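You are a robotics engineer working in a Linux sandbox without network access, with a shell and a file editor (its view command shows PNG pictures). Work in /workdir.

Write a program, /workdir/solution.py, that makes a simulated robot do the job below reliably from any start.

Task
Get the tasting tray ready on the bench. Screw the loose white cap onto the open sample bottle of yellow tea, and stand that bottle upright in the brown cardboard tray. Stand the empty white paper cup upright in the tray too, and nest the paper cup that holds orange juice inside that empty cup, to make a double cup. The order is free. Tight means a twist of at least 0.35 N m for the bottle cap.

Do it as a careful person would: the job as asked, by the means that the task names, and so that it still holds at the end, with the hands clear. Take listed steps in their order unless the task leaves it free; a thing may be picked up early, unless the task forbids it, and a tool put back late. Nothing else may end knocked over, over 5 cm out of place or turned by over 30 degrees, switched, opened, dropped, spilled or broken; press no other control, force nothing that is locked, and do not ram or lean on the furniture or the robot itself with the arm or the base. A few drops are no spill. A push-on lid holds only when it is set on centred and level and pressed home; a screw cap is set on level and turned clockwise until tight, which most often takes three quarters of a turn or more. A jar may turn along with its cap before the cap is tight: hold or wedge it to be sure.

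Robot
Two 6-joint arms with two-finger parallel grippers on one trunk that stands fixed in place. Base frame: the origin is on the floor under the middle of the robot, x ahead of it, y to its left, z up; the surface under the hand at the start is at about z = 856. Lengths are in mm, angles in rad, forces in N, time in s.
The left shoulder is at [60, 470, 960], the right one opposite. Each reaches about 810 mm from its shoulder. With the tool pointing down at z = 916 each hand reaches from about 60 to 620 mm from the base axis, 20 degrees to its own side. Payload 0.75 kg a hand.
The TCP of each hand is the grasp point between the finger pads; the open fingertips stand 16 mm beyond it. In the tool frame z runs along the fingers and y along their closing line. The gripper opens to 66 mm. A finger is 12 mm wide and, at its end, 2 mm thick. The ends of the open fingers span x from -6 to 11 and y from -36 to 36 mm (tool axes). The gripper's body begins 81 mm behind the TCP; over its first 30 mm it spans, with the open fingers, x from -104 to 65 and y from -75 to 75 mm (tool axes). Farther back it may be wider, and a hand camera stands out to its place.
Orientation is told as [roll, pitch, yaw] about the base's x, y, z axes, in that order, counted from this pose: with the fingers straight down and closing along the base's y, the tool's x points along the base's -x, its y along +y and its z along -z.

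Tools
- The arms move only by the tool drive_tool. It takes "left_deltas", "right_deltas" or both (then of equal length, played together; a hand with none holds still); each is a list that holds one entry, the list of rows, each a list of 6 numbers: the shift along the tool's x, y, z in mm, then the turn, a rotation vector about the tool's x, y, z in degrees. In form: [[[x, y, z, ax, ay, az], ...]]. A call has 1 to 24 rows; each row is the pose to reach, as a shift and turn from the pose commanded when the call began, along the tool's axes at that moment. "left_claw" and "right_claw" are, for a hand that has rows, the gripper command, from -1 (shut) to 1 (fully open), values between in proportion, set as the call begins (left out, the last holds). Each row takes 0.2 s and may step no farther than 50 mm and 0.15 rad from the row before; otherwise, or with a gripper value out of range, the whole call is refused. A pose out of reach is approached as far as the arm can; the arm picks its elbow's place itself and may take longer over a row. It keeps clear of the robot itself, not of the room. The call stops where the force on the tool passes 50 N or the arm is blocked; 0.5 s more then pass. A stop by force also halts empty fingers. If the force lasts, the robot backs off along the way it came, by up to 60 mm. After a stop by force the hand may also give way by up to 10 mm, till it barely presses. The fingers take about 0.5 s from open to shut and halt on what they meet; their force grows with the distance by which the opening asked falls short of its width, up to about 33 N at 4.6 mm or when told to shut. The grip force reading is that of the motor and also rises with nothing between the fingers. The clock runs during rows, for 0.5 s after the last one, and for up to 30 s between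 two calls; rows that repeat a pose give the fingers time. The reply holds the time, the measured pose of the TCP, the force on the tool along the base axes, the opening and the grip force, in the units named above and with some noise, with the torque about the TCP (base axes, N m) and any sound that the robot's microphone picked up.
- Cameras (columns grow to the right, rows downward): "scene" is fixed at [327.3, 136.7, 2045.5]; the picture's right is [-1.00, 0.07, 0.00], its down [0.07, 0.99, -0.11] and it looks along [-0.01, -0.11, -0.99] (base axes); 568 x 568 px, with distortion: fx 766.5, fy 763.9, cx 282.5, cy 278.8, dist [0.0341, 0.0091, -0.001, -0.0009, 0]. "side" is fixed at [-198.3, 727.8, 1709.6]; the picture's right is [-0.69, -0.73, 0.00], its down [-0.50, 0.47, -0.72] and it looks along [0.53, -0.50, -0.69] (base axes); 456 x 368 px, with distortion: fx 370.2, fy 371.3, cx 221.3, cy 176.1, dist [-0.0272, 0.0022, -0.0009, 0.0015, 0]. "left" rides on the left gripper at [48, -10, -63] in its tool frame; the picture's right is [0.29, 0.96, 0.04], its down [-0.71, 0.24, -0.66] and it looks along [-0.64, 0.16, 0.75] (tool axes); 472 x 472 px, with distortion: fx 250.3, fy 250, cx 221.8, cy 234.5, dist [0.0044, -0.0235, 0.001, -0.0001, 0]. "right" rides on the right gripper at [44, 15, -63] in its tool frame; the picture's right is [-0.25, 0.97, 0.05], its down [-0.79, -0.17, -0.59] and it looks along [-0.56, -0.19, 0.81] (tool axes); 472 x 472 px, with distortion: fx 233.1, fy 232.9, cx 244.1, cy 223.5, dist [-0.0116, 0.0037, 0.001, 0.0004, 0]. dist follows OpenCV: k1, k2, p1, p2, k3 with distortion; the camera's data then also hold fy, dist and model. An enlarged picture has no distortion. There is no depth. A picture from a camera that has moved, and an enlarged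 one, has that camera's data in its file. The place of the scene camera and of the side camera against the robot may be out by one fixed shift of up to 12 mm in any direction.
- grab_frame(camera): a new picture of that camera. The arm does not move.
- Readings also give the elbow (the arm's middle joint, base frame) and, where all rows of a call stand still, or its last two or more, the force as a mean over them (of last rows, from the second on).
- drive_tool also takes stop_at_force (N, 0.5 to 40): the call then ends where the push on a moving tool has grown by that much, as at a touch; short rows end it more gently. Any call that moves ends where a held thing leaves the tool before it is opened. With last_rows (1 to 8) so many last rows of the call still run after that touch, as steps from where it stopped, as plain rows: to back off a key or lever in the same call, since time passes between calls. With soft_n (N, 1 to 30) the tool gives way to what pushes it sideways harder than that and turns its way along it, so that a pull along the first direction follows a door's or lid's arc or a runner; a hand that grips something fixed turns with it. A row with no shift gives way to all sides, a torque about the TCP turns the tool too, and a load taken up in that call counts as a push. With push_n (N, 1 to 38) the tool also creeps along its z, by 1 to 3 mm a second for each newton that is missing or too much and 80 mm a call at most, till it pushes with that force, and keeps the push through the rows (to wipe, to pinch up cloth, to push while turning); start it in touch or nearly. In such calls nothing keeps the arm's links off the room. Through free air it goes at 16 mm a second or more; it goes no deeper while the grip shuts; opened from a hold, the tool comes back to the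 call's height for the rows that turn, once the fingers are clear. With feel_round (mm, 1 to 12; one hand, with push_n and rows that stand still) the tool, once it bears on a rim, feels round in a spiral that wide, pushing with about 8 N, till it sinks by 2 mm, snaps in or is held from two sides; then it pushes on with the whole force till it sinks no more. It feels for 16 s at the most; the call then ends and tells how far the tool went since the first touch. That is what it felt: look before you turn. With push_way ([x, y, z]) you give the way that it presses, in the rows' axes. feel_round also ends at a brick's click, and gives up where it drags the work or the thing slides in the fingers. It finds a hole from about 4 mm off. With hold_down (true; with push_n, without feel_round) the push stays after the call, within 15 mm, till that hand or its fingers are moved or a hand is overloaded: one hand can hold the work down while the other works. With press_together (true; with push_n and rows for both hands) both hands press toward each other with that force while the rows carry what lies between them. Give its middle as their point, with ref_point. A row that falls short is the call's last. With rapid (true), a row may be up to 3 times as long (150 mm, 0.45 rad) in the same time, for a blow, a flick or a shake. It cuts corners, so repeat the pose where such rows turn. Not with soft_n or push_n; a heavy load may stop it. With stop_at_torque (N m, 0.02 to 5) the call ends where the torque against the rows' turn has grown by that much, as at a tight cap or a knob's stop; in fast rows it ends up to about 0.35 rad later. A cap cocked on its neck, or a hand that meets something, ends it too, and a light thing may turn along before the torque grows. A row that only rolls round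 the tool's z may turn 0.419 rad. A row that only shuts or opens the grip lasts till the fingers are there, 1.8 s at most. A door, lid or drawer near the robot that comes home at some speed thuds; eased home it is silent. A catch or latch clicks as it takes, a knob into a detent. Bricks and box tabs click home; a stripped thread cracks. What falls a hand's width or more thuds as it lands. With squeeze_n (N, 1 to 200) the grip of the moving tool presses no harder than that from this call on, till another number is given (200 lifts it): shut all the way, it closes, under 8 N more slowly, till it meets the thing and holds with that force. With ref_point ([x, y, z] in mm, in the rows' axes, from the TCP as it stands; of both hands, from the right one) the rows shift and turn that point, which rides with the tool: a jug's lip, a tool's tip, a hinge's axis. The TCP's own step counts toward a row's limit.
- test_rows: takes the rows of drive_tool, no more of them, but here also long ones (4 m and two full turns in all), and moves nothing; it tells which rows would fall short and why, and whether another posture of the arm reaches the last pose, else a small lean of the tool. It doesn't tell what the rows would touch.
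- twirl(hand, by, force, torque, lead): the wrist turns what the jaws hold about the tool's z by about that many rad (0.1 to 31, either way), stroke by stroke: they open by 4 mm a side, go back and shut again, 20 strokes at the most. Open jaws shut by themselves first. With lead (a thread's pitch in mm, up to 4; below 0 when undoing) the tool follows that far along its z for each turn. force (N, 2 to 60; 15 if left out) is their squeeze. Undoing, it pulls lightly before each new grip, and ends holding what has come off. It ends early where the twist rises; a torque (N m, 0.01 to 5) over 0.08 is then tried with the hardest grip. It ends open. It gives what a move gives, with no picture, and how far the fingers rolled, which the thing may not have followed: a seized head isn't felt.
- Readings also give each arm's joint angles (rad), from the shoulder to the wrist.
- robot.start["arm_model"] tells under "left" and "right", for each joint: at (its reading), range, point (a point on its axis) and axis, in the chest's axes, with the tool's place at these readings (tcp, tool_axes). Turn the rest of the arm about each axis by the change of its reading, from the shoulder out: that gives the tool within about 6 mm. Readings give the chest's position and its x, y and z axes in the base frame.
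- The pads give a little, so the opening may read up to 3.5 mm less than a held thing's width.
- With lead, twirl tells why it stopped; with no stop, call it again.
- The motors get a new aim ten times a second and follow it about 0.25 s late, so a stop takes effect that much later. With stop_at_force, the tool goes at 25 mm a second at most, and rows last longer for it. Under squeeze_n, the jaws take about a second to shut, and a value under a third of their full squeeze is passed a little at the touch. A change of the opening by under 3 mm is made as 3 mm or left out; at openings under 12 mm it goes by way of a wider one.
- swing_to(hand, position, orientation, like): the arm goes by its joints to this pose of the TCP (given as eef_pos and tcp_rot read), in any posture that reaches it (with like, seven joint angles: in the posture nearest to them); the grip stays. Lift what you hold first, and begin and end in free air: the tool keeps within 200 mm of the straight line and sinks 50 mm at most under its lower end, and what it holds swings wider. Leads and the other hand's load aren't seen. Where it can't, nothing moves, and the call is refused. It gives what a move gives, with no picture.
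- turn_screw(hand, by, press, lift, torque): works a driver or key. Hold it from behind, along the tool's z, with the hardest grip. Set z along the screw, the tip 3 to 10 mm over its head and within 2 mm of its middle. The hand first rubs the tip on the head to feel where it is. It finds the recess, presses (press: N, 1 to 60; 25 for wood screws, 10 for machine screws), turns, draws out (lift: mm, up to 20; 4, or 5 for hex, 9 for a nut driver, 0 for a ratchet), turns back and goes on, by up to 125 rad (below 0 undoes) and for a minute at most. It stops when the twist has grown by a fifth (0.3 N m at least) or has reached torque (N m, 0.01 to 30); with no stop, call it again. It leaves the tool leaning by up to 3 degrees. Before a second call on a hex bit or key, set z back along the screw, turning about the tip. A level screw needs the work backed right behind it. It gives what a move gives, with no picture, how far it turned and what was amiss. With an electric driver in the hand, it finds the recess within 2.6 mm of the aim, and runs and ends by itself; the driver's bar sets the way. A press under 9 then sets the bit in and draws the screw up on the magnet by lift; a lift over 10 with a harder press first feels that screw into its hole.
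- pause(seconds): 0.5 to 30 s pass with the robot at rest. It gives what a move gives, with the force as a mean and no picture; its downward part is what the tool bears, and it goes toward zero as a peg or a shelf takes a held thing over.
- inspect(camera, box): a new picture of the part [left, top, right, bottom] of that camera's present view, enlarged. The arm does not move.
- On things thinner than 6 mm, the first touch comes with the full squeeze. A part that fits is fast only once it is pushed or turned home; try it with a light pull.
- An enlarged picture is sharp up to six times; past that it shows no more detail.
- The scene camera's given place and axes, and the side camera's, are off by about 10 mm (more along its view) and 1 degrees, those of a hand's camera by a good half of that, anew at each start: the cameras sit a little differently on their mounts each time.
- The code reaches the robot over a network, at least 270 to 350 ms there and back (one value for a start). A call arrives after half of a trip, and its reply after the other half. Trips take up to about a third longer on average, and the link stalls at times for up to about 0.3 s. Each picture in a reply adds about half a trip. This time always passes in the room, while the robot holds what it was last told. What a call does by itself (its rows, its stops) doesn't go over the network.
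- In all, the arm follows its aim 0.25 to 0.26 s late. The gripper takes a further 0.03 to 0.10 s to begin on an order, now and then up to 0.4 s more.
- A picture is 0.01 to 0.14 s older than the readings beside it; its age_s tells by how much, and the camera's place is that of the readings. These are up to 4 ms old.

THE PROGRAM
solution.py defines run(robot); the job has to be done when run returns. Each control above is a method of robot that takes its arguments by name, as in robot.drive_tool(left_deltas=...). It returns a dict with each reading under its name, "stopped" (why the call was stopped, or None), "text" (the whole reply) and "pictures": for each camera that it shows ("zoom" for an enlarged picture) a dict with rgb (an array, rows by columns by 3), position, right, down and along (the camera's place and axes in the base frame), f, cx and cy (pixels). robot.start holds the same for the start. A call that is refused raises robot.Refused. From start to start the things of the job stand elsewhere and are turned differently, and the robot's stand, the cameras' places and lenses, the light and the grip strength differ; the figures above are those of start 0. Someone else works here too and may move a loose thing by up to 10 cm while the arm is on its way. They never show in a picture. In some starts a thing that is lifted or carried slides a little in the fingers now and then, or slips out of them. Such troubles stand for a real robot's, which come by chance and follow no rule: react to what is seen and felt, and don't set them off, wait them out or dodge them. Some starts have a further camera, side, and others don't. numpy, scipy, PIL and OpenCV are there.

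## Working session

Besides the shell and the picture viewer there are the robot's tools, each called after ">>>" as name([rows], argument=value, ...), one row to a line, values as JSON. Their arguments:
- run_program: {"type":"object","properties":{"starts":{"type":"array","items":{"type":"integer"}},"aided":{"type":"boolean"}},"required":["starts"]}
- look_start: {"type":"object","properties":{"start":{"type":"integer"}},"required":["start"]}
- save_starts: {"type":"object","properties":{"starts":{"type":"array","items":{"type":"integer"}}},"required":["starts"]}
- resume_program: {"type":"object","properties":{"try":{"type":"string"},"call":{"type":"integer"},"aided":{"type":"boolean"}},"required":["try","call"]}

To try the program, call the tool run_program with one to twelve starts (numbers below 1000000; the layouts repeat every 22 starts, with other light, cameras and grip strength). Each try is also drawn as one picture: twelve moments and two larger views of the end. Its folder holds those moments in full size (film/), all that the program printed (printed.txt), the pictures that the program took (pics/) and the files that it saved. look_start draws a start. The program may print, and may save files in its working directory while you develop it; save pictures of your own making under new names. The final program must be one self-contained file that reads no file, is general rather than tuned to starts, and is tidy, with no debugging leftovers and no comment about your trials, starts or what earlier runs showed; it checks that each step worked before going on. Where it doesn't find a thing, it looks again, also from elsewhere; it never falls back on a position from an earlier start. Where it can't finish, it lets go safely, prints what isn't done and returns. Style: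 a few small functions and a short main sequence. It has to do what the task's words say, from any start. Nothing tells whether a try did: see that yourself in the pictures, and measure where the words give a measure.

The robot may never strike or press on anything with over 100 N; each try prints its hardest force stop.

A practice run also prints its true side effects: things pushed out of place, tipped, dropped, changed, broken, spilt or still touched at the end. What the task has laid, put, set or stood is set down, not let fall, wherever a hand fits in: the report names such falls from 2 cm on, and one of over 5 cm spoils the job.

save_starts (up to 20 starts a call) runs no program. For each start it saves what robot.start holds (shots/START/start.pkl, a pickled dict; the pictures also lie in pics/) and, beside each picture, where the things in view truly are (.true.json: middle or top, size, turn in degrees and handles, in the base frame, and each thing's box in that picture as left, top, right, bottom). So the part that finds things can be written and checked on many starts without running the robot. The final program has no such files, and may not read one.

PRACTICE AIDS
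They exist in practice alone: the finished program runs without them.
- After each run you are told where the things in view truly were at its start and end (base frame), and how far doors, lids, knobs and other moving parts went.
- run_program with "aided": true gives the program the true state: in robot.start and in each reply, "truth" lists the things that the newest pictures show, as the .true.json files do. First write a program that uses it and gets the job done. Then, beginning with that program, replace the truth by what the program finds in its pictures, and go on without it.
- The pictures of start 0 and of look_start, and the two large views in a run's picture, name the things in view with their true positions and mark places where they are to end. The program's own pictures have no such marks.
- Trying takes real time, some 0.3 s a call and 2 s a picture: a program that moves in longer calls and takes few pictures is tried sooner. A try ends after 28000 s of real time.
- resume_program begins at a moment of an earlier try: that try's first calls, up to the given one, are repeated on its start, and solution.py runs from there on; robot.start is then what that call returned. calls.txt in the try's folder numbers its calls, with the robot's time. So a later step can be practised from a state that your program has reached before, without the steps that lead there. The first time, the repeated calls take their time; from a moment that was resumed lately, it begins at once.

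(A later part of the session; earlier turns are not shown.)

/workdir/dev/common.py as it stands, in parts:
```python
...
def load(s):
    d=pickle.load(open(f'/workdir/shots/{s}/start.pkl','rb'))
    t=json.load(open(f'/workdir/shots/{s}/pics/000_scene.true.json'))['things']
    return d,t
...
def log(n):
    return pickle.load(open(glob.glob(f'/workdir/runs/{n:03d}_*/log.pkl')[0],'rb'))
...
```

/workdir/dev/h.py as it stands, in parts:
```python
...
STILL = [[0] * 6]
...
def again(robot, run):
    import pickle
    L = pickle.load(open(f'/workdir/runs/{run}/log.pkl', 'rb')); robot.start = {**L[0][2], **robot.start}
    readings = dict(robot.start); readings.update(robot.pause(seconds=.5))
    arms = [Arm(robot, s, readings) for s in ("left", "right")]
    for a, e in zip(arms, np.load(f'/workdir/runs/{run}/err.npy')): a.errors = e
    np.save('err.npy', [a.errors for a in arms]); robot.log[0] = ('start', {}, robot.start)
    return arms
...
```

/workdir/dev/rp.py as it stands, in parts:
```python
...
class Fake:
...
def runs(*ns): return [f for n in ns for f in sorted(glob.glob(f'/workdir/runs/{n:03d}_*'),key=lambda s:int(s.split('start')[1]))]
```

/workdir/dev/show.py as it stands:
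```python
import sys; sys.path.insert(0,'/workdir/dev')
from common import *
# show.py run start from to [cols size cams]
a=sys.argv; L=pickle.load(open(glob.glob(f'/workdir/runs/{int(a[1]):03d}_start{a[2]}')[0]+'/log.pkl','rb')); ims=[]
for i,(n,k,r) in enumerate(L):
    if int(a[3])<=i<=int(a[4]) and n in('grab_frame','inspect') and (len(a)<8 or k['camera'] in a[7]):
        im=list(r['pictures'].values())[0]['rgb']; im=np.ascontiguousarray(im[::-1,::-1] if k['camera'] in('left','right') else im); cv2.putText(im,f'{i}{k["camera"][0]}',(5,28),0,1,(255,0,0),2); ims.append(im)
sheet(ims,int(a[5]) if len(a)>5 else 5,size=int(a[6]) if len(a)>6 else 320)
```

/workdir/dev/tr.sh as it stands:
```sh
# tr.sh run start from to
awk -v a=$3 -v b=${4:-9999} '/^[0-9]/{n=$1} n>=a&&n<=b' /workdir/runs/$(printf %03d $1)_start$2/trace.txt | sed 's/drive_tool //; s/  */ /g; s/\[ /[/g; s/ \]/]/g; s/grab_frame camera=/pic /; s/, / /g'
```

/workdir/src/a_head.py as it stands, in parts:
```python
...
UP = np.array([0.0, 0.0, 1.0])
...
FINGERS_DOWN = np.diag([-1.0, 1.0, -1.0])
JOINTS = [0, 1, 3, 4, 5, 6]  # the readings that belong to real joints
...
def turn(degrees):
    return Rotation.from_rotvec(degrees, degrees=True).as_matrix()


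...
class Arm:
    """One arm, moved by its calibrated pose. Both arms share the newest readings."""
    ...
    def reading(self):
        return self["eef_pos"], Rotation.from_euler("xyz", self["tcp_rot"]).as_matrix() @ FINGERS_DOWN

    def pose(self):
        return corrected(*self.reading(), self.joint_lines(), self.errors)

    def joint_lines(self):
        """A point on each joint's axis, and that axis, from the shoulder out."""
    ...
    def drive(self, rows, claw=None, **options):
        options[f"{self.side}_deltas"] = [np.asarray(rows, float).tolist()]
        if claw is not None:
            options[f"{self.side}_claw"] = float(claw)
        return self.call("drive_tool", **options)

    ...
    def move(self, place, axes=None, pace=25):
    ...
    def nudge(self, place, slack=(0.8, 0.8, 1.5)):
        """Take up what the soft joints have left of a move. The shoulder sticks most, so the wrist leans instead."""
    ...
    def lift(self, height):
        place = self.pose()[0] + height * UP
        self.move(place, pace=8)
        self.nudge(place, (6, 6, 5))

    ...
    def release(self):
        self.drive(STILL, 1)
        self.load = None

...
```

View /workdir/dev/v.png

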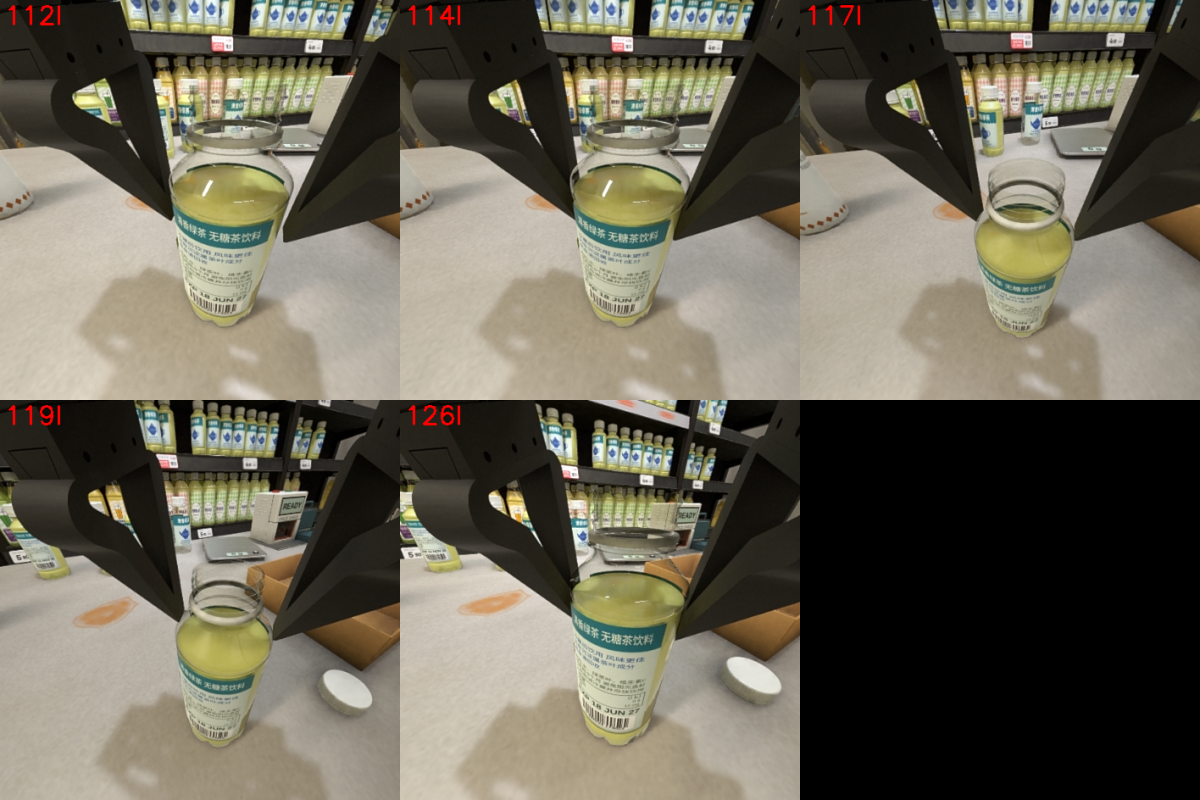

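View /workdir/runs/021_start24/film.png

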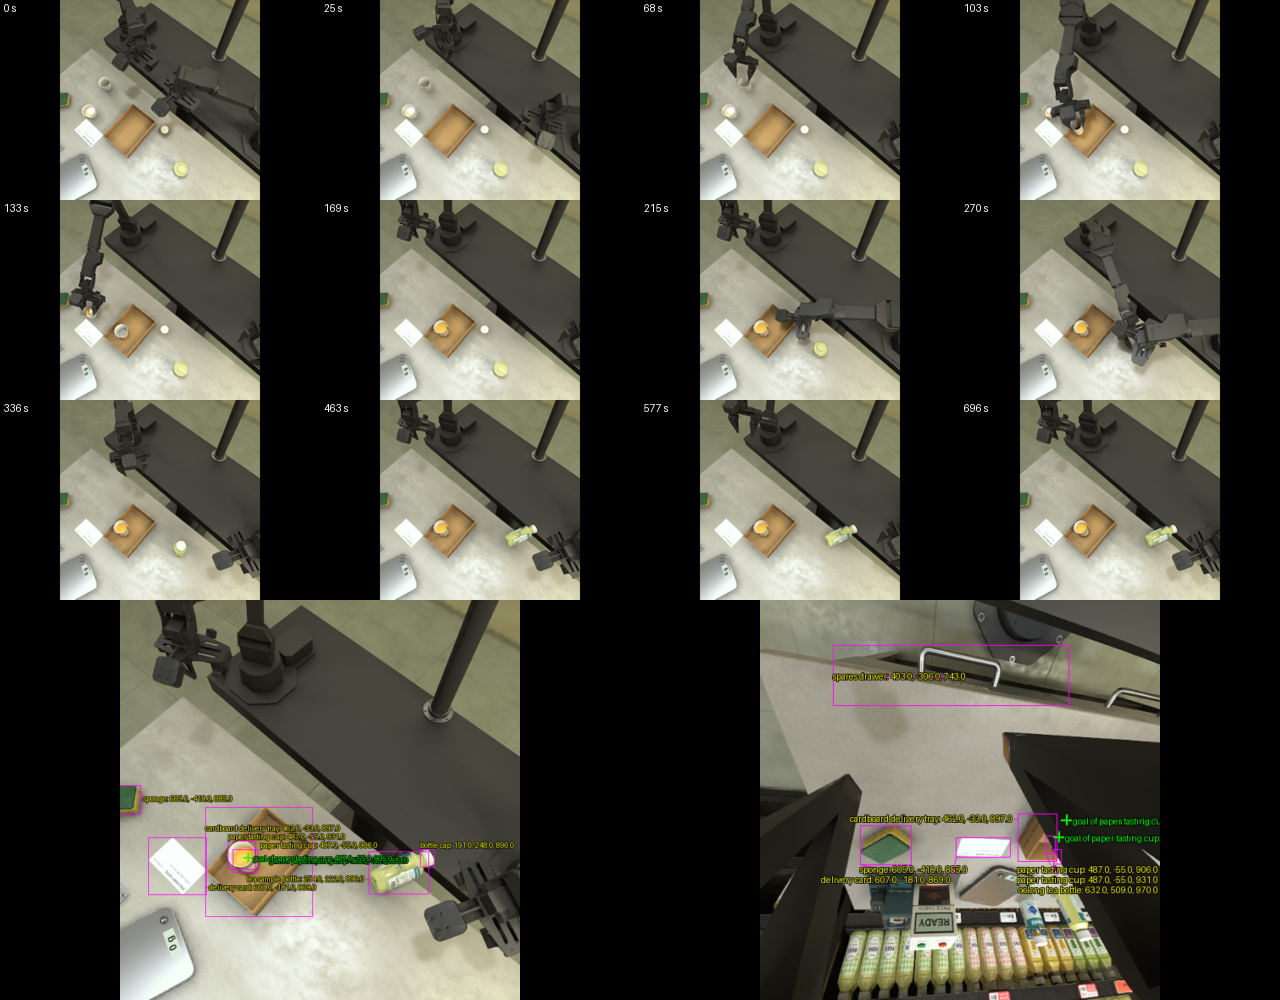

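```bash
cd /workdir && cat dev/h.py dev/x.sh; ls dev/e*.py; cat > dev/e9.py <<'E'
def _run(robot):
    arms=again(robot,'021_start24'); left=arms[0]
    p0,R=left.pose()
    def z():
        r=robot.grab_frame(camera='left'); t=[x for x in r['truth'] if x['name']=='tea sample bottle'][0]; return t['foot_top_z'][0],t['tilt']
    for dz,sq in ((0,20),(0,20),(0,20),(0,30),(0,30),(-14,20),(-14,20),(-14,30),(0,12),(0,20)):
        p=p0+dz*UP; left.move(p,R,3); left.nudge(p)
        left.drive(STILL*4,-1,squeeze_n=sq); z0=z()[0]; h0=left.pose()[0][2]
        left.lift(22); a=z(); h1=left.pose()[0][2]; F=left['force']
        robot.pause(seconds=4); b=z()
        print(dz,sq,'w',left['grip_width'],'g',left['grip_force'],'hand %.0f'%(h1-h0),'bottle',a[0]-z0,b[0]-z0,'tilt',b[1],F)
        left.move(p,R,3); left.nudge(p,(2,2,3)); left.release()
E
sh dev/x.sh e9.py
```

```text
def mv(arm, place, axes, pace=20):
    r = arm.move(place, axes, pace)
    here, now = arm.pose()
    note('err', here - place, Rotation.from_matrix(now @ axes.T).as_rotvec(degrees=True))
    return r
def tr(robot, cam='scene'):
    t = robot.grab_frame(camera=cam)['truth']
    for x in t:
        if x['name'] in ('tea sample bottle', 'paper tasting cup') or (x['name'] == 'bottle cap' and x['centre'][1] < 420 and x['centre'][0] < 600): note(x['name'], *[f'{k}={v}' for k, v in x.items() if k not in ('box', 'name', 'size')])
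    return t
STILL = [[0] * 6]
def begin(robot):
    readings = dict(robot.start)
    left, right = arms = [Arm(robot, s, readings) for s in ("left", "right")]
    views = survey(arms); calibrate(arms, views); np.save('err.npy', [a.errors for a in arms])
    cap, s = best_circle(views[::2], CAP, np.r_[WORK_MIDDLE, ROUGH_BENCH + CAP.height], WORK_REACH, 2, (-8, 0, 8))
    cap, s = best_circle(views[::2], CAP, cap, 8, .5, np.arange(-7, 8)); bench = cap[2] - CAP.height
    ring, s = best_circle(views[::2], BOTTLE, np.r_[WORK_MIDDLE, bench + BOTTLE.height], WORK_REACH, 1.25)
    ring, s = best_circle(views[::2], BOTTLE, ring, 4, .5, np.arange(-3, 4))
    note(cap, ring, bench)
    return left, right, views, cap, ring, bench
def again(robot, run):
    import pickle
    L = pickle.load(open(f'/workdir/runs/{run}/log.pkl', 'rb')); robot.start = {**L[0][2], **robot.start}
    readings = dict(robot.start); readings.update(robot.pause(seconds=.5))
    arms = [Arm(robot, s, readings) for s in ("left", "right")]
    for a, e in zip(arms, np.load(f'/workdir/runs/{run}/err.npy')): a.errors = e
    np.save('err.npy', [a.errors for a in arms]); robot.log[0] = ('start', {}, robot.start)
    return arms
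def bench_at(run, n):
    import pickle
    B = pickle.load(open(f'/workdir/runs/{run}/bench.pkl', 'rb')); d = dict(B[max(k for k in B if k <= n)])
    names = {t.name: t for t in globals().values() if isinstance(t, Thing)}
    bench = Bench(); feet = d.pop('feet'); bench.__dict__.update(d); bench.feet.update({names[k]: v for k, v in feet.items()})
    return bench
# x.sh experiment.py : build a dev program
cd /workdir; cat src/[a-y]_*.py dev/h.py dev/$1 src/z_dev.py > solution.py; python -c "exec(open('solution.py').read())"
dev/e1.py
dev/e10.py
dev/e11.py
dev/e12.py
dev/e13.py
dev/e2.py
dev/e3.py
dev/e4.py
dev/e5.py
dev/e6.py
dev/e7.py
dev/e8.py
dev/e9.py
dev/ed.py
```

>>> resume_program(try="021_start24", call=112, aided=true)

```text
start 24: the program ran to its end; ended at 606 s after 267 calls; force stops 1, the hardest at 50 N; side effects: none; picture: runs/022_start24/film.png
truly, at the start (base frame, mm): tea sample bottle middle [436.0, 252.0, 942.0], turned 58.0 degrees; delivery tray top [462.0, -33.0, 873.0], turned 5.0 degrees; paper tasting cup middle [387.0, -298.0, 902.0], turned 57.0 degrees; paper tasting cup middle [537.0, -237.0, 902.0], turned -86.0 degrees; bottle cap middle [348.0, 79.0, 877.0], turned -79.0 degrees; cardboard delivery tray middle [462.0, -33.0, 897.0], turned 5.0 degrees; stationery drawer middle [384.0, 87.0, 743.0], slid to 0.0 (shut 0.0, open 330.0); delivery card middle [607.0, -181.0, 869.0], turned -88.0 degrees; spares drawer middle [403.0, -306.0, 743.0], slid to 0.0 (shut 0.0, open 330.0)
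truly, at the end (base frame, mm): tea sample bottle middle [413.0, -8.0, 946.0], turned 18.0 degrees; delivery tray top [460.0, -33.0, 873.0], turned 5.0 degrees; paper tasting cup middle [486.0, -55.0, 906.0], turned -144.0 degrees; paper tasting cup middle [486.0, -55.0, 931.0], turned 68.0 degrees; bottle cap middle [588.0, 607.0, 1061.0], turned -97.0 degrees; bottle cap middle [413.0, -8.0, 1014.0], turned 151.0 degrees; sponge middle [605.0, -418.0, 885.0]; oolong tea bottle middle [632.0, 509.0, 970.0], turned -87.0 degrees; orange juice bottle middle [588.0, 607.0, 968.0], turned -97.0 degrees
truly, parts that move: stationery drawer slides from 0 (shut) to 330 (open) mm: 0 at the start, 0 to 0 on the way, 0 at the end; spares drawer slides from 0 (shut) to 330 (open) mm: 0 at the start, 0 to 0 on the way, 0 at the end; tag drawer slides from 0 (shut) to 330 (open) mm: 0 at the start, 0 to 0 on the way, 0 at the end; kitchen scale tare button slides from 0 (shut) to 2 (open) mm: -0 at the start, -0 to -0 on the way, -0 at the end; power button slides from 0 (shut) to 3 (open) mm: -0 at the start, -0 to -0 on the way, -0 at the end; print button slides from 0 (shut) to 3 (open) mm: -0 at the start, -0 to -0 on the way, -0 at the end; sticker roll lid turns from 0 (shut) to 105 (open) degrees: -0 at the start, -0 to -0 on the way, -0 at the end
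setback: the left hand was held up (stopped in row 3 (left hand): the force on the tool passed its limit at 50 N (the readings are from after the stop); the commanded pose is now the measured one)
setback: the left hand could not reach its goal
setback: the empty cup was not found
```

```bash
cd /workdir && sed -i 's/^def _run/def run/' dev/e9.py && sh dev/x.sh e9.py; python dev/sum.py 22 | cut -c1-900; grep -n "T bottle\|squeeze_n=20\|== pick\|plan" runs/022_start24/trace.txt | cut -c1-150
```

```text
022_start24 |0 look_around |33 pick bottle |52 lower F49@53 F39@54 !!56:stops so far: 1, the hardest at 50 N !!56:stopped in row 3 (left hand): the force on the tool passed its limit at 50 N (the readings are from after the  **56 the left hand was held up (stopped in row 3 (left hand): the force on the tool passed its limit at 50 N (the readings are from after the stop); the commanded pose is now the measured one)** !!57:stops so far: 1, the hardest at 50 N !!58:stops so far: 1, the hardest at 50 N !!59:stops so far: 1, the hardest at 50 N !!60:stops so far: 1, the hardest at 50 N !!61:stops so far: 1, the hardest at 50 N !!62:stops so far: 1, the hardest at 50 N |62 look_around !!63:stops so far: 1, the hardest at 50 N !!66:stops so far: 1, the hardest at 50 N !!69:stops so far: 1, the hardest at 50 N !!72:stops so far: 1, the hardest at 50 N !!75:stops so far: 1, the hardest at 50 N !!
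4:   T bottle [436, 252, 942] yaw 58.0 tilt 0 foot 869.0
47:   # plan bottle [(np.float64(0.0), 15)]
48:   # == pick bottle
73:45 264.4 drive_tool squeeze_n=20 left 4x[0. 0. 0. 0. 0. 0.] left_claw=-1.0 -> [436.5, 249.6, 964.8] F[2.0, -1.5, 7.5] Tz-0.01 w55.1 g18.6
81:   T bottle [435, 253, 942] yaw 56.0 tilt 0 foot 869.0
86:   T bottle [395, 201, 943] yaw 45.0 tilt 2 foot 868.0
112:   T bottle [391, 197, 942] yaw 43.0 tilt 0 foot 869.0
149:   # == pick cap
223:127 393.4 drive_tool squeeze_n=20 right 4x[0. 0. 0. 0. 0. 0.] right_claw=-1.0 -> [397.5, 197.9, 950.5] F[-9.8, -21.3, 3.9] Tz0.03 w52.2 g18.4 !! s
229:   T bottle [390, 198, 942] yaw 43.0 tilt 0 foot 869.0
258:   T bottle [390, 198, 942] yaw 42.0 tilt 1 foot 869.0
264:   T bottle [385, 194, 942] yaw 20.0 tilt 0 foot 869.0
276:   T bottle [387, 193, 942] yaw 20.0 tilt 0 foot 869.0
301:   # plan capped bottle [(np.float64(0.7), 35)]
302:   # == pick capped bottle
309:   T bottle [386, 193, 942] yaw 20.0 tilt 0 foot 869.0
326:172 468.2 drive_tool squeeze_n=20 left 4x[0. 0. 0. 0. 0. 0.] left_claw=-1.0 -> [383.5, 189.0, 967.0] F[-1.1, -0.8, 4.6] Tz-0.02 w55.1 g18.4 !! sto
328:   T bottle [386, 192, 942] yaw 20.0 tilt 0 foot 869.0
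336:   T bottle [379, 200, 962] yaw 21.0 tilt 4 foot 886.0
347:   T bottle [414, -11, 1029] yaw 7.0 tilt 4 foot 953.0
366:   T bottle [412, -8, 946] yaw 18.0 tilt 0 foot 873.0
385:   T bottle [413, -8, 946] yaw 18.0 tilt 0 foot 873.0
```

>>> resume_program(try="021_start24", call=112, aided=true)

```text
start 24: the program ran to its end; ended at 388 s after 135 calls; force stops 0; side effects: none; picture: runs/023_start24/film.png
truly, at the start (base frame, mm): tea sample bottle middle [436.0, 252.0, 942.0], turned 58.0 degrees; delivery tray top [462.0, -33.0, 873.0], turned 5.0 degrees; paper tasting cup middle [387.0, -298.0, 902.0], turned 57.0 degrees; paper tasting cup middle [537.0, -237.0, 902.0], turned -86.0 degrees; bottle cap middle [348.0, 79.0, 877.0], turned -79.0 degrees; cardboard delivery tray middle [462.0, -33.0, 897.0], turned 5.0 degrees; stationery drawer middle [384.0, 87.0, 743.0], slid to 0.0 (shut 0.0, open 330.0); delivery card middle [607.0, -181.0, 869.0], turned -88.0 degrees; spares drawer middle [403.0, -306.0, 743.0], slid to 0.0 (shut 0.0, open 330.0)
truly, at the end (base frame, mm): tea sample bottle middle [451.0, 245.0, 942.0], turned 59.0 degrees; delivery tray top [462.0, -33.0, 873.0], turned 5.0 degrees; paper tasting cup middle [487.0, -55.0, 906.0], turned -144.0 degrees; paper tasting cup middle [487.0, -55.0, 931.0], turned 68.0 degrees; bottle cap middle [348.0, 79.0, 877.0], turned -79.0 degrees; stationery drawer middle [384.0, 87.0, 743.0], slid to 0.0 (shut 0.0, open 330.0); cardboard delivery tray middle [462.0, -33.0, 897.0], turned 5.0 degrees; oolong tea bottle middle [632.0, 509.0, 970.0], turned -87.0 degrees; green tea bottle middle [789.0, 279.0, 942.0], turned 82.0 degrees; orange juice bottle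 middle [588.0, 607.0, 968.0], turned -97.0 degrees; spares drawer middle [403.0, -306.0, 743.0], slid to 0.0 (shut 0.0, open 330.0); green tea bottle middle [824.0, 198.0, 942.0], turned -146.0 degrees; bottle cap middle [824.0, 198.0, 1010.0], turned -146.0 degrees; sponge middle [605.0, -418.0, 885.0]; green tea bottle middle [827.0, 408.0, 942.0], turned 88.0 degrees; kitchen scale tare button middle [705.0, -95.0, 888.0], slid to -0.0 (shut 0.0, open 2.0)
truly, parts that move: stationery drawer slides from 0 (shut) to 330 (open) mm: 0 at the start, 0 to 0 on the way, 0 at the end; spares drawer slides from 0 (shut) to 330 (open) mm: 0 at the start, 0 to 0 on the way, 0 at the end; kitchen scale tare button slides from 0 (shut) to 2 (open) mm: -0 at the start, -0 to -0 on the way, -0 at the end
0 20 w 55.1 g 18.4 hand 22 bottle 21.0 21.0 tilt 1 [ -9.4   5.7 -10.2]
0 20 w 55.4 g 18.3 hand 22 bottle 21.0 21.0 tilt 2 [ -2.   -0.4 -12.6]
0 20 w 55.4 g 18.9 hand 21 bottle 20.0 20.0 tilt 1 [ -0.4  -0.4 -13.2]
0 30 w 54.4 g 31.7 hand 21 bottle 19.0 20.0 tilt 2 [  1.4   0.4 -13.1]
0 30 w 53.6 g 32.2 hand 22 bottle 22.0 22.0 tilt 3 [ -5.4   2.8 -10.5]
-14 20 w 54.4 g 17.8 hand 22 bottle 21.0 21.0 tilt 2 [ -8.2   3.8 -10. ]
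-14 20 w 53.6 g 17.9 hand 22 bottle 21.0 21.0 tilt 2 [ -6.7   4.8 -10. ]
-14 30 w 52.6 g 31.5 hand 22 bottle 21.0 21.0 tilt 3 [ -3.7   1.3 -11.4]
0 12 w 52.9 g 9.9 hand 22 bottle 22.0 22.0 tilt 1 [ -1.2   0.8 -12.5]
0 20 w 50.4 g 17.8 hand 24 bottle 23.0 23.0 tilt 2 [ -0.6   0.2 -12.6]
```

```bash
cd /workdir/dev; cat > t20.py <<'E'
from rp import *
D=[]
for run in runs(19,21):
    L=pickle.load(open(run+'/log.pkl','rb')); rd=dict(L[0][2]); arms=[Arm(Fake(L),s,rd) for s in('left','right')]
    def state(a):
        (p,R),(pts,lines)=a.reading(),a.joint_lines(); J=np.c_[np.cross(lines,p-pts),lines].T
        return a['joint angles'][JOINTS], J.T@np.r_[a['force']/1000,a['wrist_torque']], J, R
    for i,(n,k,r) in enumerate(L[1:],1):
        if 'left_eef_pos' not in r: continue
        b=[state(a) for a in arms]; w=[a['grip_width'] for a in arms]; rd.update(r)
        if n!='drive_tool' or r['stopped'] or 'push_n' in k: continue
        for s,a in enumerate(arms):
            if a.side+'_deltas' not in k: continue
            rows=np.array(k[a.side+'_deltas'][0]); q0,t0,J0,R0=b[s]; q1,t1,J1,R1=state(a)
            dc=np.linalg.solve((J0+J1)/2,np.r_[R0@rows[-1,:3],R0@np.radians(rows[-1,3:])])
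            D.append(dict(run=run[-11:].strip('/'),s=s,i=i,n=len(rows),w=max(0,min(w[s],a['grip_width'])),size=np.linalg.norm(rows[-1,:3]),q=q1,dq=q1-q0,dc=dc,t0=t0,t1=t1))
pickle.dump(D,open('joint.pkl','wb')); print(len(D))
E
python t20.py; cat > t21.py <<'E'
import pickle,numpy as np,cv2
from common import *
D=[d for d in pickle.load(open('joint.pkl','rb')) if d['w']>62]
def plot(x,y,c,xr,yr,t):
    im=np.full((300,330,3),255,np.uint8); cv2.line(im,(165,0),(165,300),(200,)*3); cv2.line(im,(0,150),(330,150),(200,)*3)
    for a,b,k in zip(x,y,c): cv2.circle(im,(int(165+160*np.clip(a/xr,-1,1)),int(150-145*np.clip(b/yr,-1,1))),1,k,-1)
    cv2.putText(im,t+' x%g y%g'%(xr,yr),(3,12),0,.45,(0,0,0)); cv2.rectangle(im,(0,0),(329,299),(0,0,0)); return im
A=lambda k,D=D:np.array([d[k] for d in D])
col=[(220,0,0) if d['s'] else (0,0,220) for d in D]; S=[d for d in D if d['size']<25]; cs=[(220,0,0) if d['s'] else (0,0,220) for d in S]
yr=[2,8,5,1]
r1=[plot((A('dc',S)-A('dq',S))[:,j]*1000,(A('t1',S)-A('t0',S))[:,j],cs,[10,50,30,10][j],yr[j]*2,'dT~lag j%d'%j) for j in range(4)]
r2=[plot(A('dq')[:,j]*1000,A('t1')[:,j],col,100,yr[j],'T~dq j%d'%j) for j in range(4)]
from PIL import Image; Image.fromarray(np.vstack([np.hstack(r1),np.hstack(r2)])).save('v.png')
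E
python t21.py
```

```text
3006
```

View /workdir/dev/v.png

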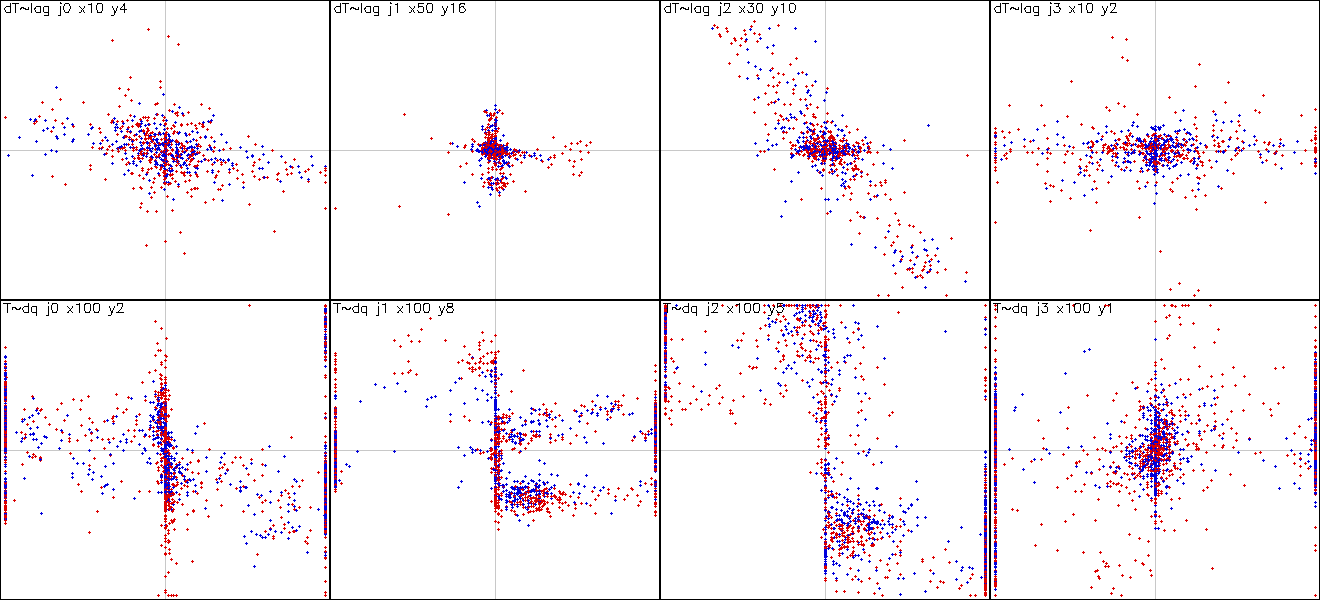

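```bash
cd /workdir/dev && cat > t20.py <<'E'
from rp import *
D=[]
for run in runs(19,21):
    L=pickle.load(open(run+'/log.pkl','rb')); rd=dict(L[0][2]); arms=[Arm(Fake(L),s,rd) for s in('left','right')]
    C=[a.reading() for a in arms]; how=['start']*2
    def state(a,c):
        (p,R),(pts,lines)=a.reading(),a.joint_lines(); J=np.c_[np.cross(lines,p-pts),lines].T
        return a['joint angles'][JOINTS], np.linalg.solve(J,np.r_[c[0]-p,Rotation.from_matrix(c[1]@R.T).as_rotvec()])
    for i,(n,k,r) in enumerate(L[1:],1):
        if 'left_eef_pos' not in r: continue
        b=[state(a,c) for a,c in zip(arms,C)]; w=[a['grip_width'] for a in arms]; rd.update(r)
        for s,a in enumerate(arms):
            if n=='swing_to' and k['hand']==a.side: C[s]=(np.array(k['position']),Rotation.from_euler('xyz',k['orientation']).as_matrix()@FINGERS_DOWN); how[s]='swing'
            if a.side+'_deltas' not in k: continue
            rows=np.array(k[a.side+'_deltas'][0]); C[s]=(C[s][0]+C[s][1]@rows[-1,:3],C[s][1]@turn(rows[-1,3:]))
            if 'push_n' in k or 'out of reach' in r['text']: C[s]=a.reading(); how[s]='push'
            if r['stopped']: C[s]=a.reading(); how[s]='stop'
            q1,e1=state(a,C[s]); q0,e0=b[s]
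            D.append(dict(run=run[-11:].strip('/'),s=s,i=i,n=len(rows),how=how[s],w=max(0,min(w[s],a['grip_width'])),size=np.linalg.norm(rows[-1,:3]),q=q1,dq=q1-q0,e0=e0,e1=e1,F=a['force']))
pickle.dump(D,open('joint.pkl','wb')); print(len(D))
E
python t20.py; cat > pl.py <<'E'
import pickle,numpy as np,cv2
from PIL import Image
def plot(x,y,c,xr,yr,t):
    im=np.full((300,330,3),255,np.uint8); cv2.line(im,(165,0),(165,300),(200,)*3); cv2.line(im,(0,150),(330,150),(200,)*3)
    for a,b,k in zip(x,y,c): cv2.circle(im,(int(165+160*np.clip(a/xr,-1,1)),int(150-145*np.clip(b/yr,-1,1))),1,k,-1)
    cv2.putText(im,t+' x%g y%g'%(xr,yr),(3,12),0,.45,(0,0,0)); cv2.rectangle(im,(0,0),(329,299),(0,0,0)); return im
def save(*rows): Image.fromarray(np.vstack([np.hstack(r) for r in rows])).save('/workdir/dev/v.png')
A=lambda D,k:np.array([d[k] for d in D])
E
cat > t21.py <<'E'
from pl import *
D0=pickle.load(open('joint.pkl','rb')); R=[]
for how in('start','swing'):
    D=[d for d in D0 if d['w']>62 and d['how']==how]; col=[(220,0,0) if d['s'] else (0,0,220) for d in D]
    R.append([plot(A(D,'dq')[:,j]*1000,A(D,'e1')[:,j]*1000,col,150,y,how+' lag~dq j%d'%j) for j,y in((0,10),(1,60),(2,30),(4,15))])
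save(*R)
E
python t21.py
```

```text
3035
```

View /workdir/dev/v.png

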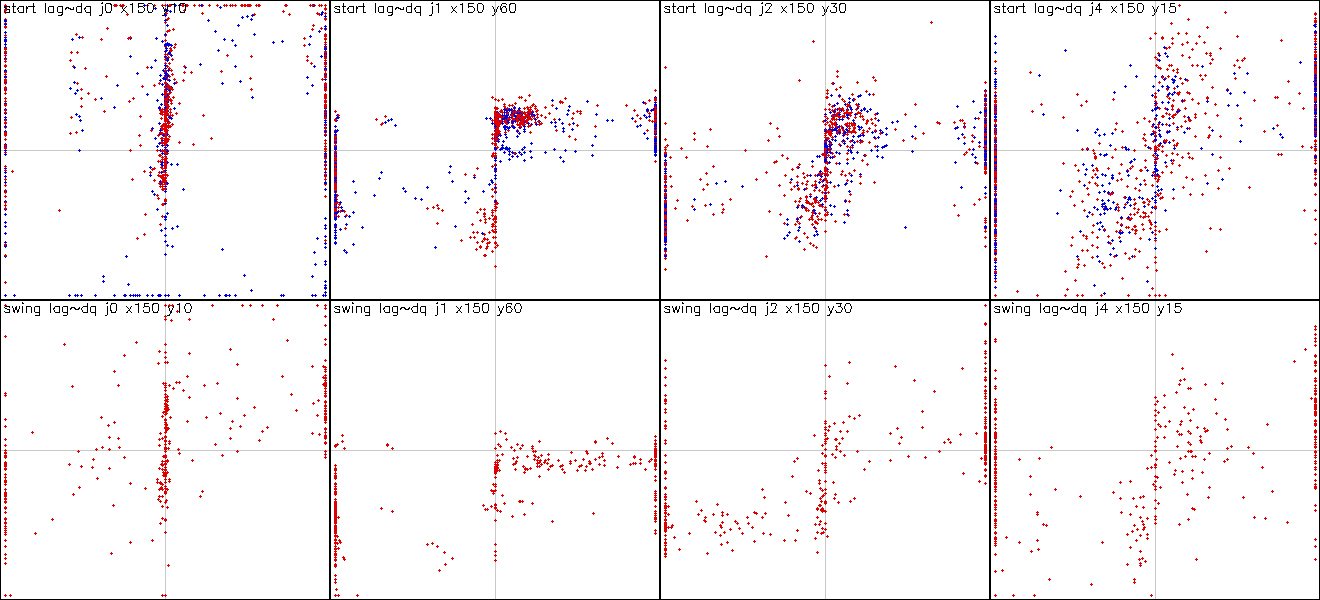

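```bash
cd /workdir && grep -h "plan .*cup" runs/021*/trace.txt | sed 's/np.float64//' | tr -d '\n'; echo; sh dev/tr.sh 21 41 120 130 | cut -c1-150; sh dev/tr.sh 21 38 141 155 | cut -c1-150; python dev/show.py 21 41 119 130 4 340; cp dev/v.png dev/v1.png; python dev/show.py 21 38 138 150 4 340; python -c "
from PIL import Image; import numpy as np
Image.fromarray(np.vstack([np.array(Image.open(f'dev/{f}.png')) for f in('v1','v')])).save('dev/v.png')"
```

```text
   # plan empty cup [((0.7), 35)]   # plan juice cup [((0.9), 40)]   # plan empty cup [((1.3), 35)]   # plan juice cup [((0.7), 35)]   # plan empty cup [((2.9), 30)]   # plan juice cup [((0.7), 35)]   # plan empty cup [((2.6), 30)]   # plan juice cup [((0.3), 25)]   # plan empty cup [((8.6), 55)]   # plan juice cup [((1.7), 50)]   # plan juice cup [((1.7), 50)]   # plan juice cup [((1.7), 50)]   # plan juice cup [((1.7), 50)]   # plan juice cup [((1.7), 50)]   # plan juice cup [((1.6), 50)]   # plan empty cup [((4.2), 40)]   # plan empty cup [((4.1), 40)]   # plan juice cup [((1.3), 40)]   # plan empty cup [((0.7), 15)]   # plan empty cup [((0.3), 15)]   # plan juice cup [((0.0), 15)]   # plan empty cup [((5.2), 40)]   # plan juice cup [((0.9), 40)]
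120 pic right
 T cup [465 -151 1004] yaw 65.0 tilt 1 foot 970.0
121 205.9 right 1x[2.4 -1. 7.1 -0.8 1.4 -0.4] -> [465.8 -154.2 1013.4] F[-3.5 -0.9 1.4] Tz-0.08 w45.2 g3.1
 # move err [-0.6 -0.2 -1.2] q [0.1 1.3 -0.1]
122 pic right
 T cup [465 -151 995] yaw 65.0 tilt 0 foot 962.0
 # find empty cup [471.2 -153.8 937.] vote 0.45 views 1
 # moved [-1.5 -0.8 0.]
 # nudge err [0.9 0.6 1.8] q [0.1 1.3 -0.1]
 # == lower
123 208.5 right 6x[9.8 -2.1 34.4 0. 0. 0.] -> [464.7 -155.2 979.1] F[2.6 3.6 6.8] Tz0.0 w45.2 g3.4
 # move err [-0.5 -0.1 1.5] q [0.1 1.2 -0.1]
 # nudge err [-0.5 -0.1 0.] q [0.1 1.2 -0.1]
124 210.0 right 3x[3.1 -1.1 14.1 0. 0. 0.] -> [465.3 -154.8 964.5] F[2.2 3.2 5.5] Tz0.01 w45.2 g3.3
 # move err [-0.1 0.5 -0.1] q [0.1 1.1 -0.1]
 # nudge err [-0.1 0.5 0.] q [0.1 1.1 -0.1]
125 211.5 right 3x[1.9 -0.9 6.6 0. 0. 0.] -> [465.5 -155.3 958.0] F[3.7 3.2 6.7] Tz0.0 w45.2 g3.0
 # move err [-0. 0.1 0.3] q [0.1 1.1 -0.1]
 # nudge err [-0. 0.1 0.3] q [0.1 1.1 -0.1]
126 pic right
 T cup [464 -151 906] yaw -89.0 tilt 1 foot 872.0
 T cup [464 -152 939] yaw 66.0 tilt 1 foot 906.0
127 213.3 right 1x[0. 0. 0. 0. 0. 0.] right_claw=1.0 -> [465.5 -155.0 958.3] F[2.7 3.7 5.3] Tz0.01 w66.0 g0.1
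128 216.1 right 9x[-15.9 3.9 -63.8 0.3 -0. 0.7] -> [465.8 -156.6 1002.0] F[-4.9 -3.3 -8.8] Tz0.04 w66.0 g0.0
 # move err [1. -2. -22.2] q [0.1 1.3 -0.1]
129 pic right
 T cup [440 -156 902] yaw -100.0 tilt 83 foot 857.0
 T cup [415 -155 904] yaw 67.0 tilt 84 foot 864.0
 T tray [448 -121 898] yaw -13.0 tilt 0 foot 868.0
 # find double cup [484.2 -153.8 962.] vote 0.15 views 1
 # TROUBLE the double cup is not where it was expected
 # == clear_hands
130 217.8 left 1x[0. 0. 0. 0. 0. 0.] left_claw=1.0 -> [249.2 408.2 1121.7] F[6.5 1.0 8.7] Tz-0.12 w66.0 g0.1
 # == travel
141 pic right
 T cup [472 16 990] yaw 13.0 tilt 2 foot 955.0
 # find empty cup [470.7 11.6 935.] vote 0.50 views 1
 # moved [0.2 -2.8 0.]
 # nudge err [0.5 -0.8 0.6] q [0. 0.7 0.]
 # == lower
142 233.6 right 6x[23.3 -0.3 25.5 0. 0. 0.] -> [472.3 20.2 991.9] F[2.9 1.4 5.8] Tz-0.01 w45.4 g3.3
 # move err [1.2 1.3 5.2] q [0. 0.7 0.]
 # nudge err [1.2 1.3 0.] q [0. 0.7 0.]
143 235.4 right 4x[13.8 -0.6 12. 0. 0. 0.] -> [470.4 18.3 972.6] F[-0.1 -0.2 4.9] Tz0.03 w45.4 g3.9
 # move err [-1. -0.4 -1.1] q [0. 0.6 0.]
 # nudge err [-1. -0.4 0.] q [0. 0.6 0.]
144 236.8 right 3x[3.4 -0.7 4.9 0. 0. 0.] -> [471.3 20.0 967.3] F[2.2 2.5 6.2] Tz-0.02 w45.4 g3.6
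 # move err [-0.2 1.4 0.5] q [0. 0.6 0.]
 # nudge err [-0.2 1.4 0.5] q [0. 0.6 0.]
145 pic right
 T cup [473 17 904] yaw 159.0 tilt 0 foot 870.0
 T cup [472 18 936] yaw 13.0 tilt 3 foot 901.0
 T tray [524 43 895] yaw 4.0 tilt 0 foot 866.0
146 238.6 right 1x[0. 0. 0. 0. 0. 0.] right_claw=1.0 -> [471.0 20.0 966.8] F[1.9 2.9 5.5] Tz0.03 w65.9 g0.1
147 241.3 right 9x[-45.3 1.1 -48.7 -0.1 -0. -0.1] -> [471.4 20.3 1005.3] F[-0.7 -1.1 -7.5] Tz0.01 w65.9 g0.1
 # move err [0.6 0.8 -27.6] q [0. 0.8 0.]
148 pic right
 T cup [458 -1 905] yaw -156.0 tilt 4 foot 870.0
 T cup [457 -2 930] yaw 56.0 tilt 4 foot 894.0
 T tray [523 39 895] yaw 5.0 tilt 0 foot 867.0
 # find double cup [454.2 0.8 960.] vote 0.50 views 1
 # moved [-16.5 -10.8 0.]
 # == clear_hands
149 242.9 left 1x[0. 0. 0. 0. 0. 0.] left_claw=1.0 -> [255.2 405.0 1121.7] F[5.7 0.8 7.7] Tz-0.09 w65.9 g0.0
 # == travel
150 245.1 left 6x[-20.7 -27.9 40.6 -0.1 30.7 1.1] -> [274.9 364.4 1095.9] F[-6.3 5.2 -8.5] Tz-0.02 w65.9 g0.1
 # move err [-3.4 -0.2 -2.9] q [-0. 1.7 0.]
151 246.2 left 1x[-3. 1.7 -2.9 0.4 0.3 0.2] -> [278.5 363.6 1099.2] F[-8.6 2.4 -9.8] Tz0.02 w65.9 g0.0
 # move err [0.2 -1. 0.4] q [-0. 1.7 -0.]
152 247.3 right 1x[0. 0. 0. 0. 0. 0.] right_claw=1.0 -> [471.4 20.3 1005.5] F[-0.8 -1.3 -9.0] Tz0.01 w65.9 g0.1
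 # == travel
153 248.5 right 2x[-6.6 0.4 -7.5 0. 0. 0.] -> [471.3 20.4 1013.2] F[-0.4 0.0 -8.1] Tz0.0 w65.9 g0.2
 # move err [0. -0. -2.3] q [0. 0.8 0.]
 # nudge err [0. -0. -2.3] q [0. 0.8 0.]
154 253.1 right 18x[240.6 -95.7 -343.1 7.3 37. 21.8] -> [280.2 -355.3 1119.8] F[7.7 5.1 5.3] Tz-0.07 w65.9 g0.1
 # move err [-3.6 -5. 20.] q [0.1 1.7 -0.]
155 254.6 right 3x[-3.8 1.1 20.6 2.9 1.1 -0.2] -> [279.7 -353.2 1104.9] F[1.6 -1.7 6.5] Tz0.05 w65.9 g0.1
 # move err [-3.8 -3.1 5.6] q [0. 1.6 -0.]
 # meeting [360. 120. 864.] 1.4
 # plan bottle [(np.float64(0.0) 15)]
 # == pick bottle
 # == travel
```

View /workdir/dev/v.png

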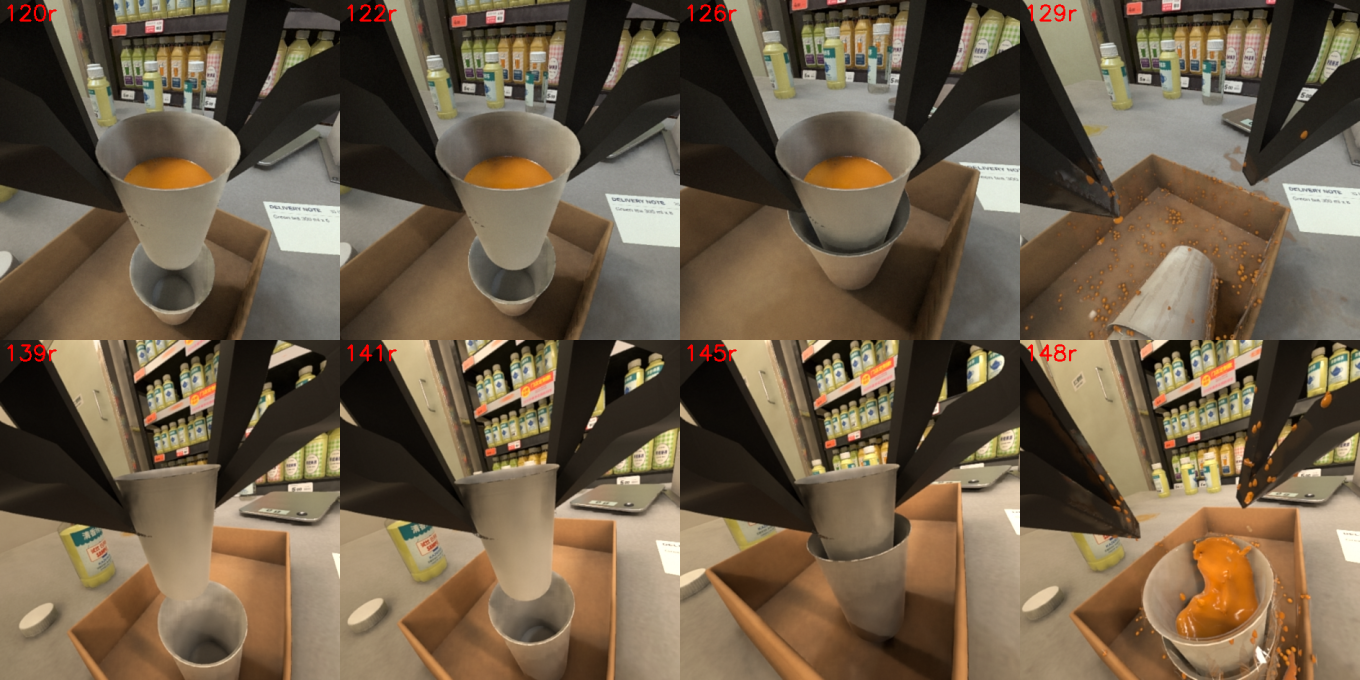

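```bash
cd /workdir && cat > dev/e9.py <<'E'
def run(robot):
    arms=again(robot,'021_start41'); right=arms[1]
    def z():
        r=robot.grab_frame(camera='right'); print(right.pose()[0],[(x['centre'],x['tilt'],x['size']) for x in r['truth'] if x['name']=='paper tasting cup'])
    z(); robot.pause(seconds=3); z()
    R=right.reading()[1]
    for k in range(7):
        right.drive([np.r_[R.T@UP*9,0,0,0]]); z()
E
sh dev/x.sh e9.py
```

```text
(no output)
```

>>> resume_program(try="021_start41", call=127, aided=true)

```text
start 41: the program ran to its end; ended at 232 s after 18 calls; force stops 0; side effects: cup tipped; cup tipped; something was spilt; picture: runs/024_start41/film.png
truly, at the start (base frame, mm): tea sample bottle middle [498.0, 171.0, 942.0], turned -78.0 degrees; delivery tray top [448.0, -122.0, 873.0], turned -13.0 degrees; paper tasting cup middle [416.0, -241.0, 902.0], turned -99.0 degrees; paper tasting cup middle [327.0, -366.0, 902.0], turned 50.0 degrees; cardboard delivery tray middle [448.0, -122.0, 898.0], turned -13.0 degrees; bottle cap middle [414.0, 34.0, 877.0], turned -82.0 degrees; bottle cap middle [720.0, 589.0, 1066.0], turned -81.0 degrees; bottle cap middle [690.0, 492.0, 1061.0], turned -106.0 degrees; peach tea bottle middle [720.0, 589.0, 970.0], turned -81.0 degrees; orange juice bottle middle [690.0, 492.0, 967.0], turned -106.0 degrees; delivery card middle [605.0, -301.0, 869.0], turned -77.0 degrees; stationery drawer middle [411.0, 8.0, 742.0], slid to 0.0 (shut 0.0, open 330.0); spares drawer middle [371.0, -383.0, 742.0], slid to 0.0 (shut 0.0, open 330.0); bottle cap middle [719.0, 388.0, 1066.0], turned -96.0 degrees
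truly, at the end (base frame, mm): tea sample bottle middle [498.0, 171.0, 942.0], turned -78.0 degrees; delivery tray top [456.0, -119.0, 873.0], turned -13.0 degrees; paper tasting cup middle [506.0, -148.0, 897.0], turned 120.0 degrees; paper tasting cup middle [481.0, -147.0, 900.0], turned -82.0 degrees; cardboard delivery tray middle [456.0, -119.0, 898.0], turned -13.0 degrees; bottle cap middle [414.0, 34.0, 877.0], turned -82.0 degrees; delivery card middle [605.0, -301.0, 869.0], turned -77.0 degrees; kitchen scale tare button middle [733.0, -223.0, 887.0], slid to -0.0 (shut 0.0, open 2.0); stationery drawer middle [411.0, 8.0, 742.0], slid to 0.0 (shut 0.0, open 330.0); spares drawer middle [371.0, -383.0, 742.0], slid to 0.0 (shut 0.0, open 330.0); sponge middle [564.0, -518.0, 885.0]; kitchen scale middle [835.0, -228.0, 877.0], turned -125.0 degrees; tag drawer middle [451.0, 399.0, 742.0], slid to 0.0 (shut 0.0, open 330.0)
truly, parts that move: stationery drawer slides from 0 (shut) to 330 (open) mm: 0 at the start, 0 to 0 on the way, 0 at the end; spares drawer slides from 0 (shut) to 330 (open) mm: 0 at the start, 0 to 0 on the way, 0 at the end; tag drawer slides from 0 (shut) to 330 (open) mm: 0 at the start, 0 to 0 on the way, 0 at the end; kitchen scale tare button slides from 0 (shut) to 2 (open) mm: -0 at the start, -0 to -0 on the way, -0 at the end; power button slides from 0 (shut) to 3 (open) mm: -0 at the start, -0 to -0 on the way, -0 at the end; print button slides from 0 (shut) to 3 (open) mm: -0 at the start, -0 to -0 on the way, -0 at the end
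[ 471.  -153.3  957.1] [([471.0, -140.0, 907.0], 4, [59.0, 58.0, 66.0]), ([472.0, -142.0, 932.0], 4, [59.0, 58.0, 66.0])]
[ 471.  -153.3  957.1] [([506.0, -148.0, 897.0], 82, [59.0, 58.0, 66.0]), ([481.0, -147.0, 900.0], 83, [59.0, 58.0, 66.0])]
[ 468.7 -155.4  957.1] [([506.0, -148.0, 897.0], 82, [59.0, 58.0, 66.0]), ([481.0, -147.0, 900.0], 83, [59.0, 58.0, 66.0])]
[ 469.3 -155.   963.9] [([506.0, -148.0, 897.0], 82, [59.0, 58.0, 66.0]), ([481.0, -147.0, 900.0], 83, [59.0, 58.0, 66.0])]
[ 469.2 -155.5  969.7] [([506.0, -148.0, 897.0], 82, [59.0, 58.0, 66.0]), ([481.0, -147.0, 900.0], 83, [59.0, 58.0, 66.0])]
[ 469.1 -155.7  975.9] [([506.0, -148.0, 897.0], 82, [59.0, 58.0, 66.0]), ([481.0, -147.0, 900.0], 83, [59.0, 58.0, 66.0])]
[ 469.6 -155.4  983.4] [([506.0, -148.0, 897.0], 82, [59.0, 58.0, 66.0]), ([481.0, -147.0, 900.0], 83, [59.0, 58.0, 66.0])]
[ 470.2 -155.1  992.2] [([506.0, -148.0, 897.0], 82, [59.0, 58.0, 66.0]), ([481.0, -147.0, 900.0], 83, [59.0, 58.0, 66.0])]
[ 470.4 -155.1  999.5] [([506.0, -148.0, 897.0], 82, [59.0, 58.0, 66.0]), ([481.0, -147.0, 900.0], 83, [59.0, 58.0, 66.0])]
```

```bash
cd /workdir && python dev/show.py 24 41 0 30 5 280
```

```text
(no output)
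```

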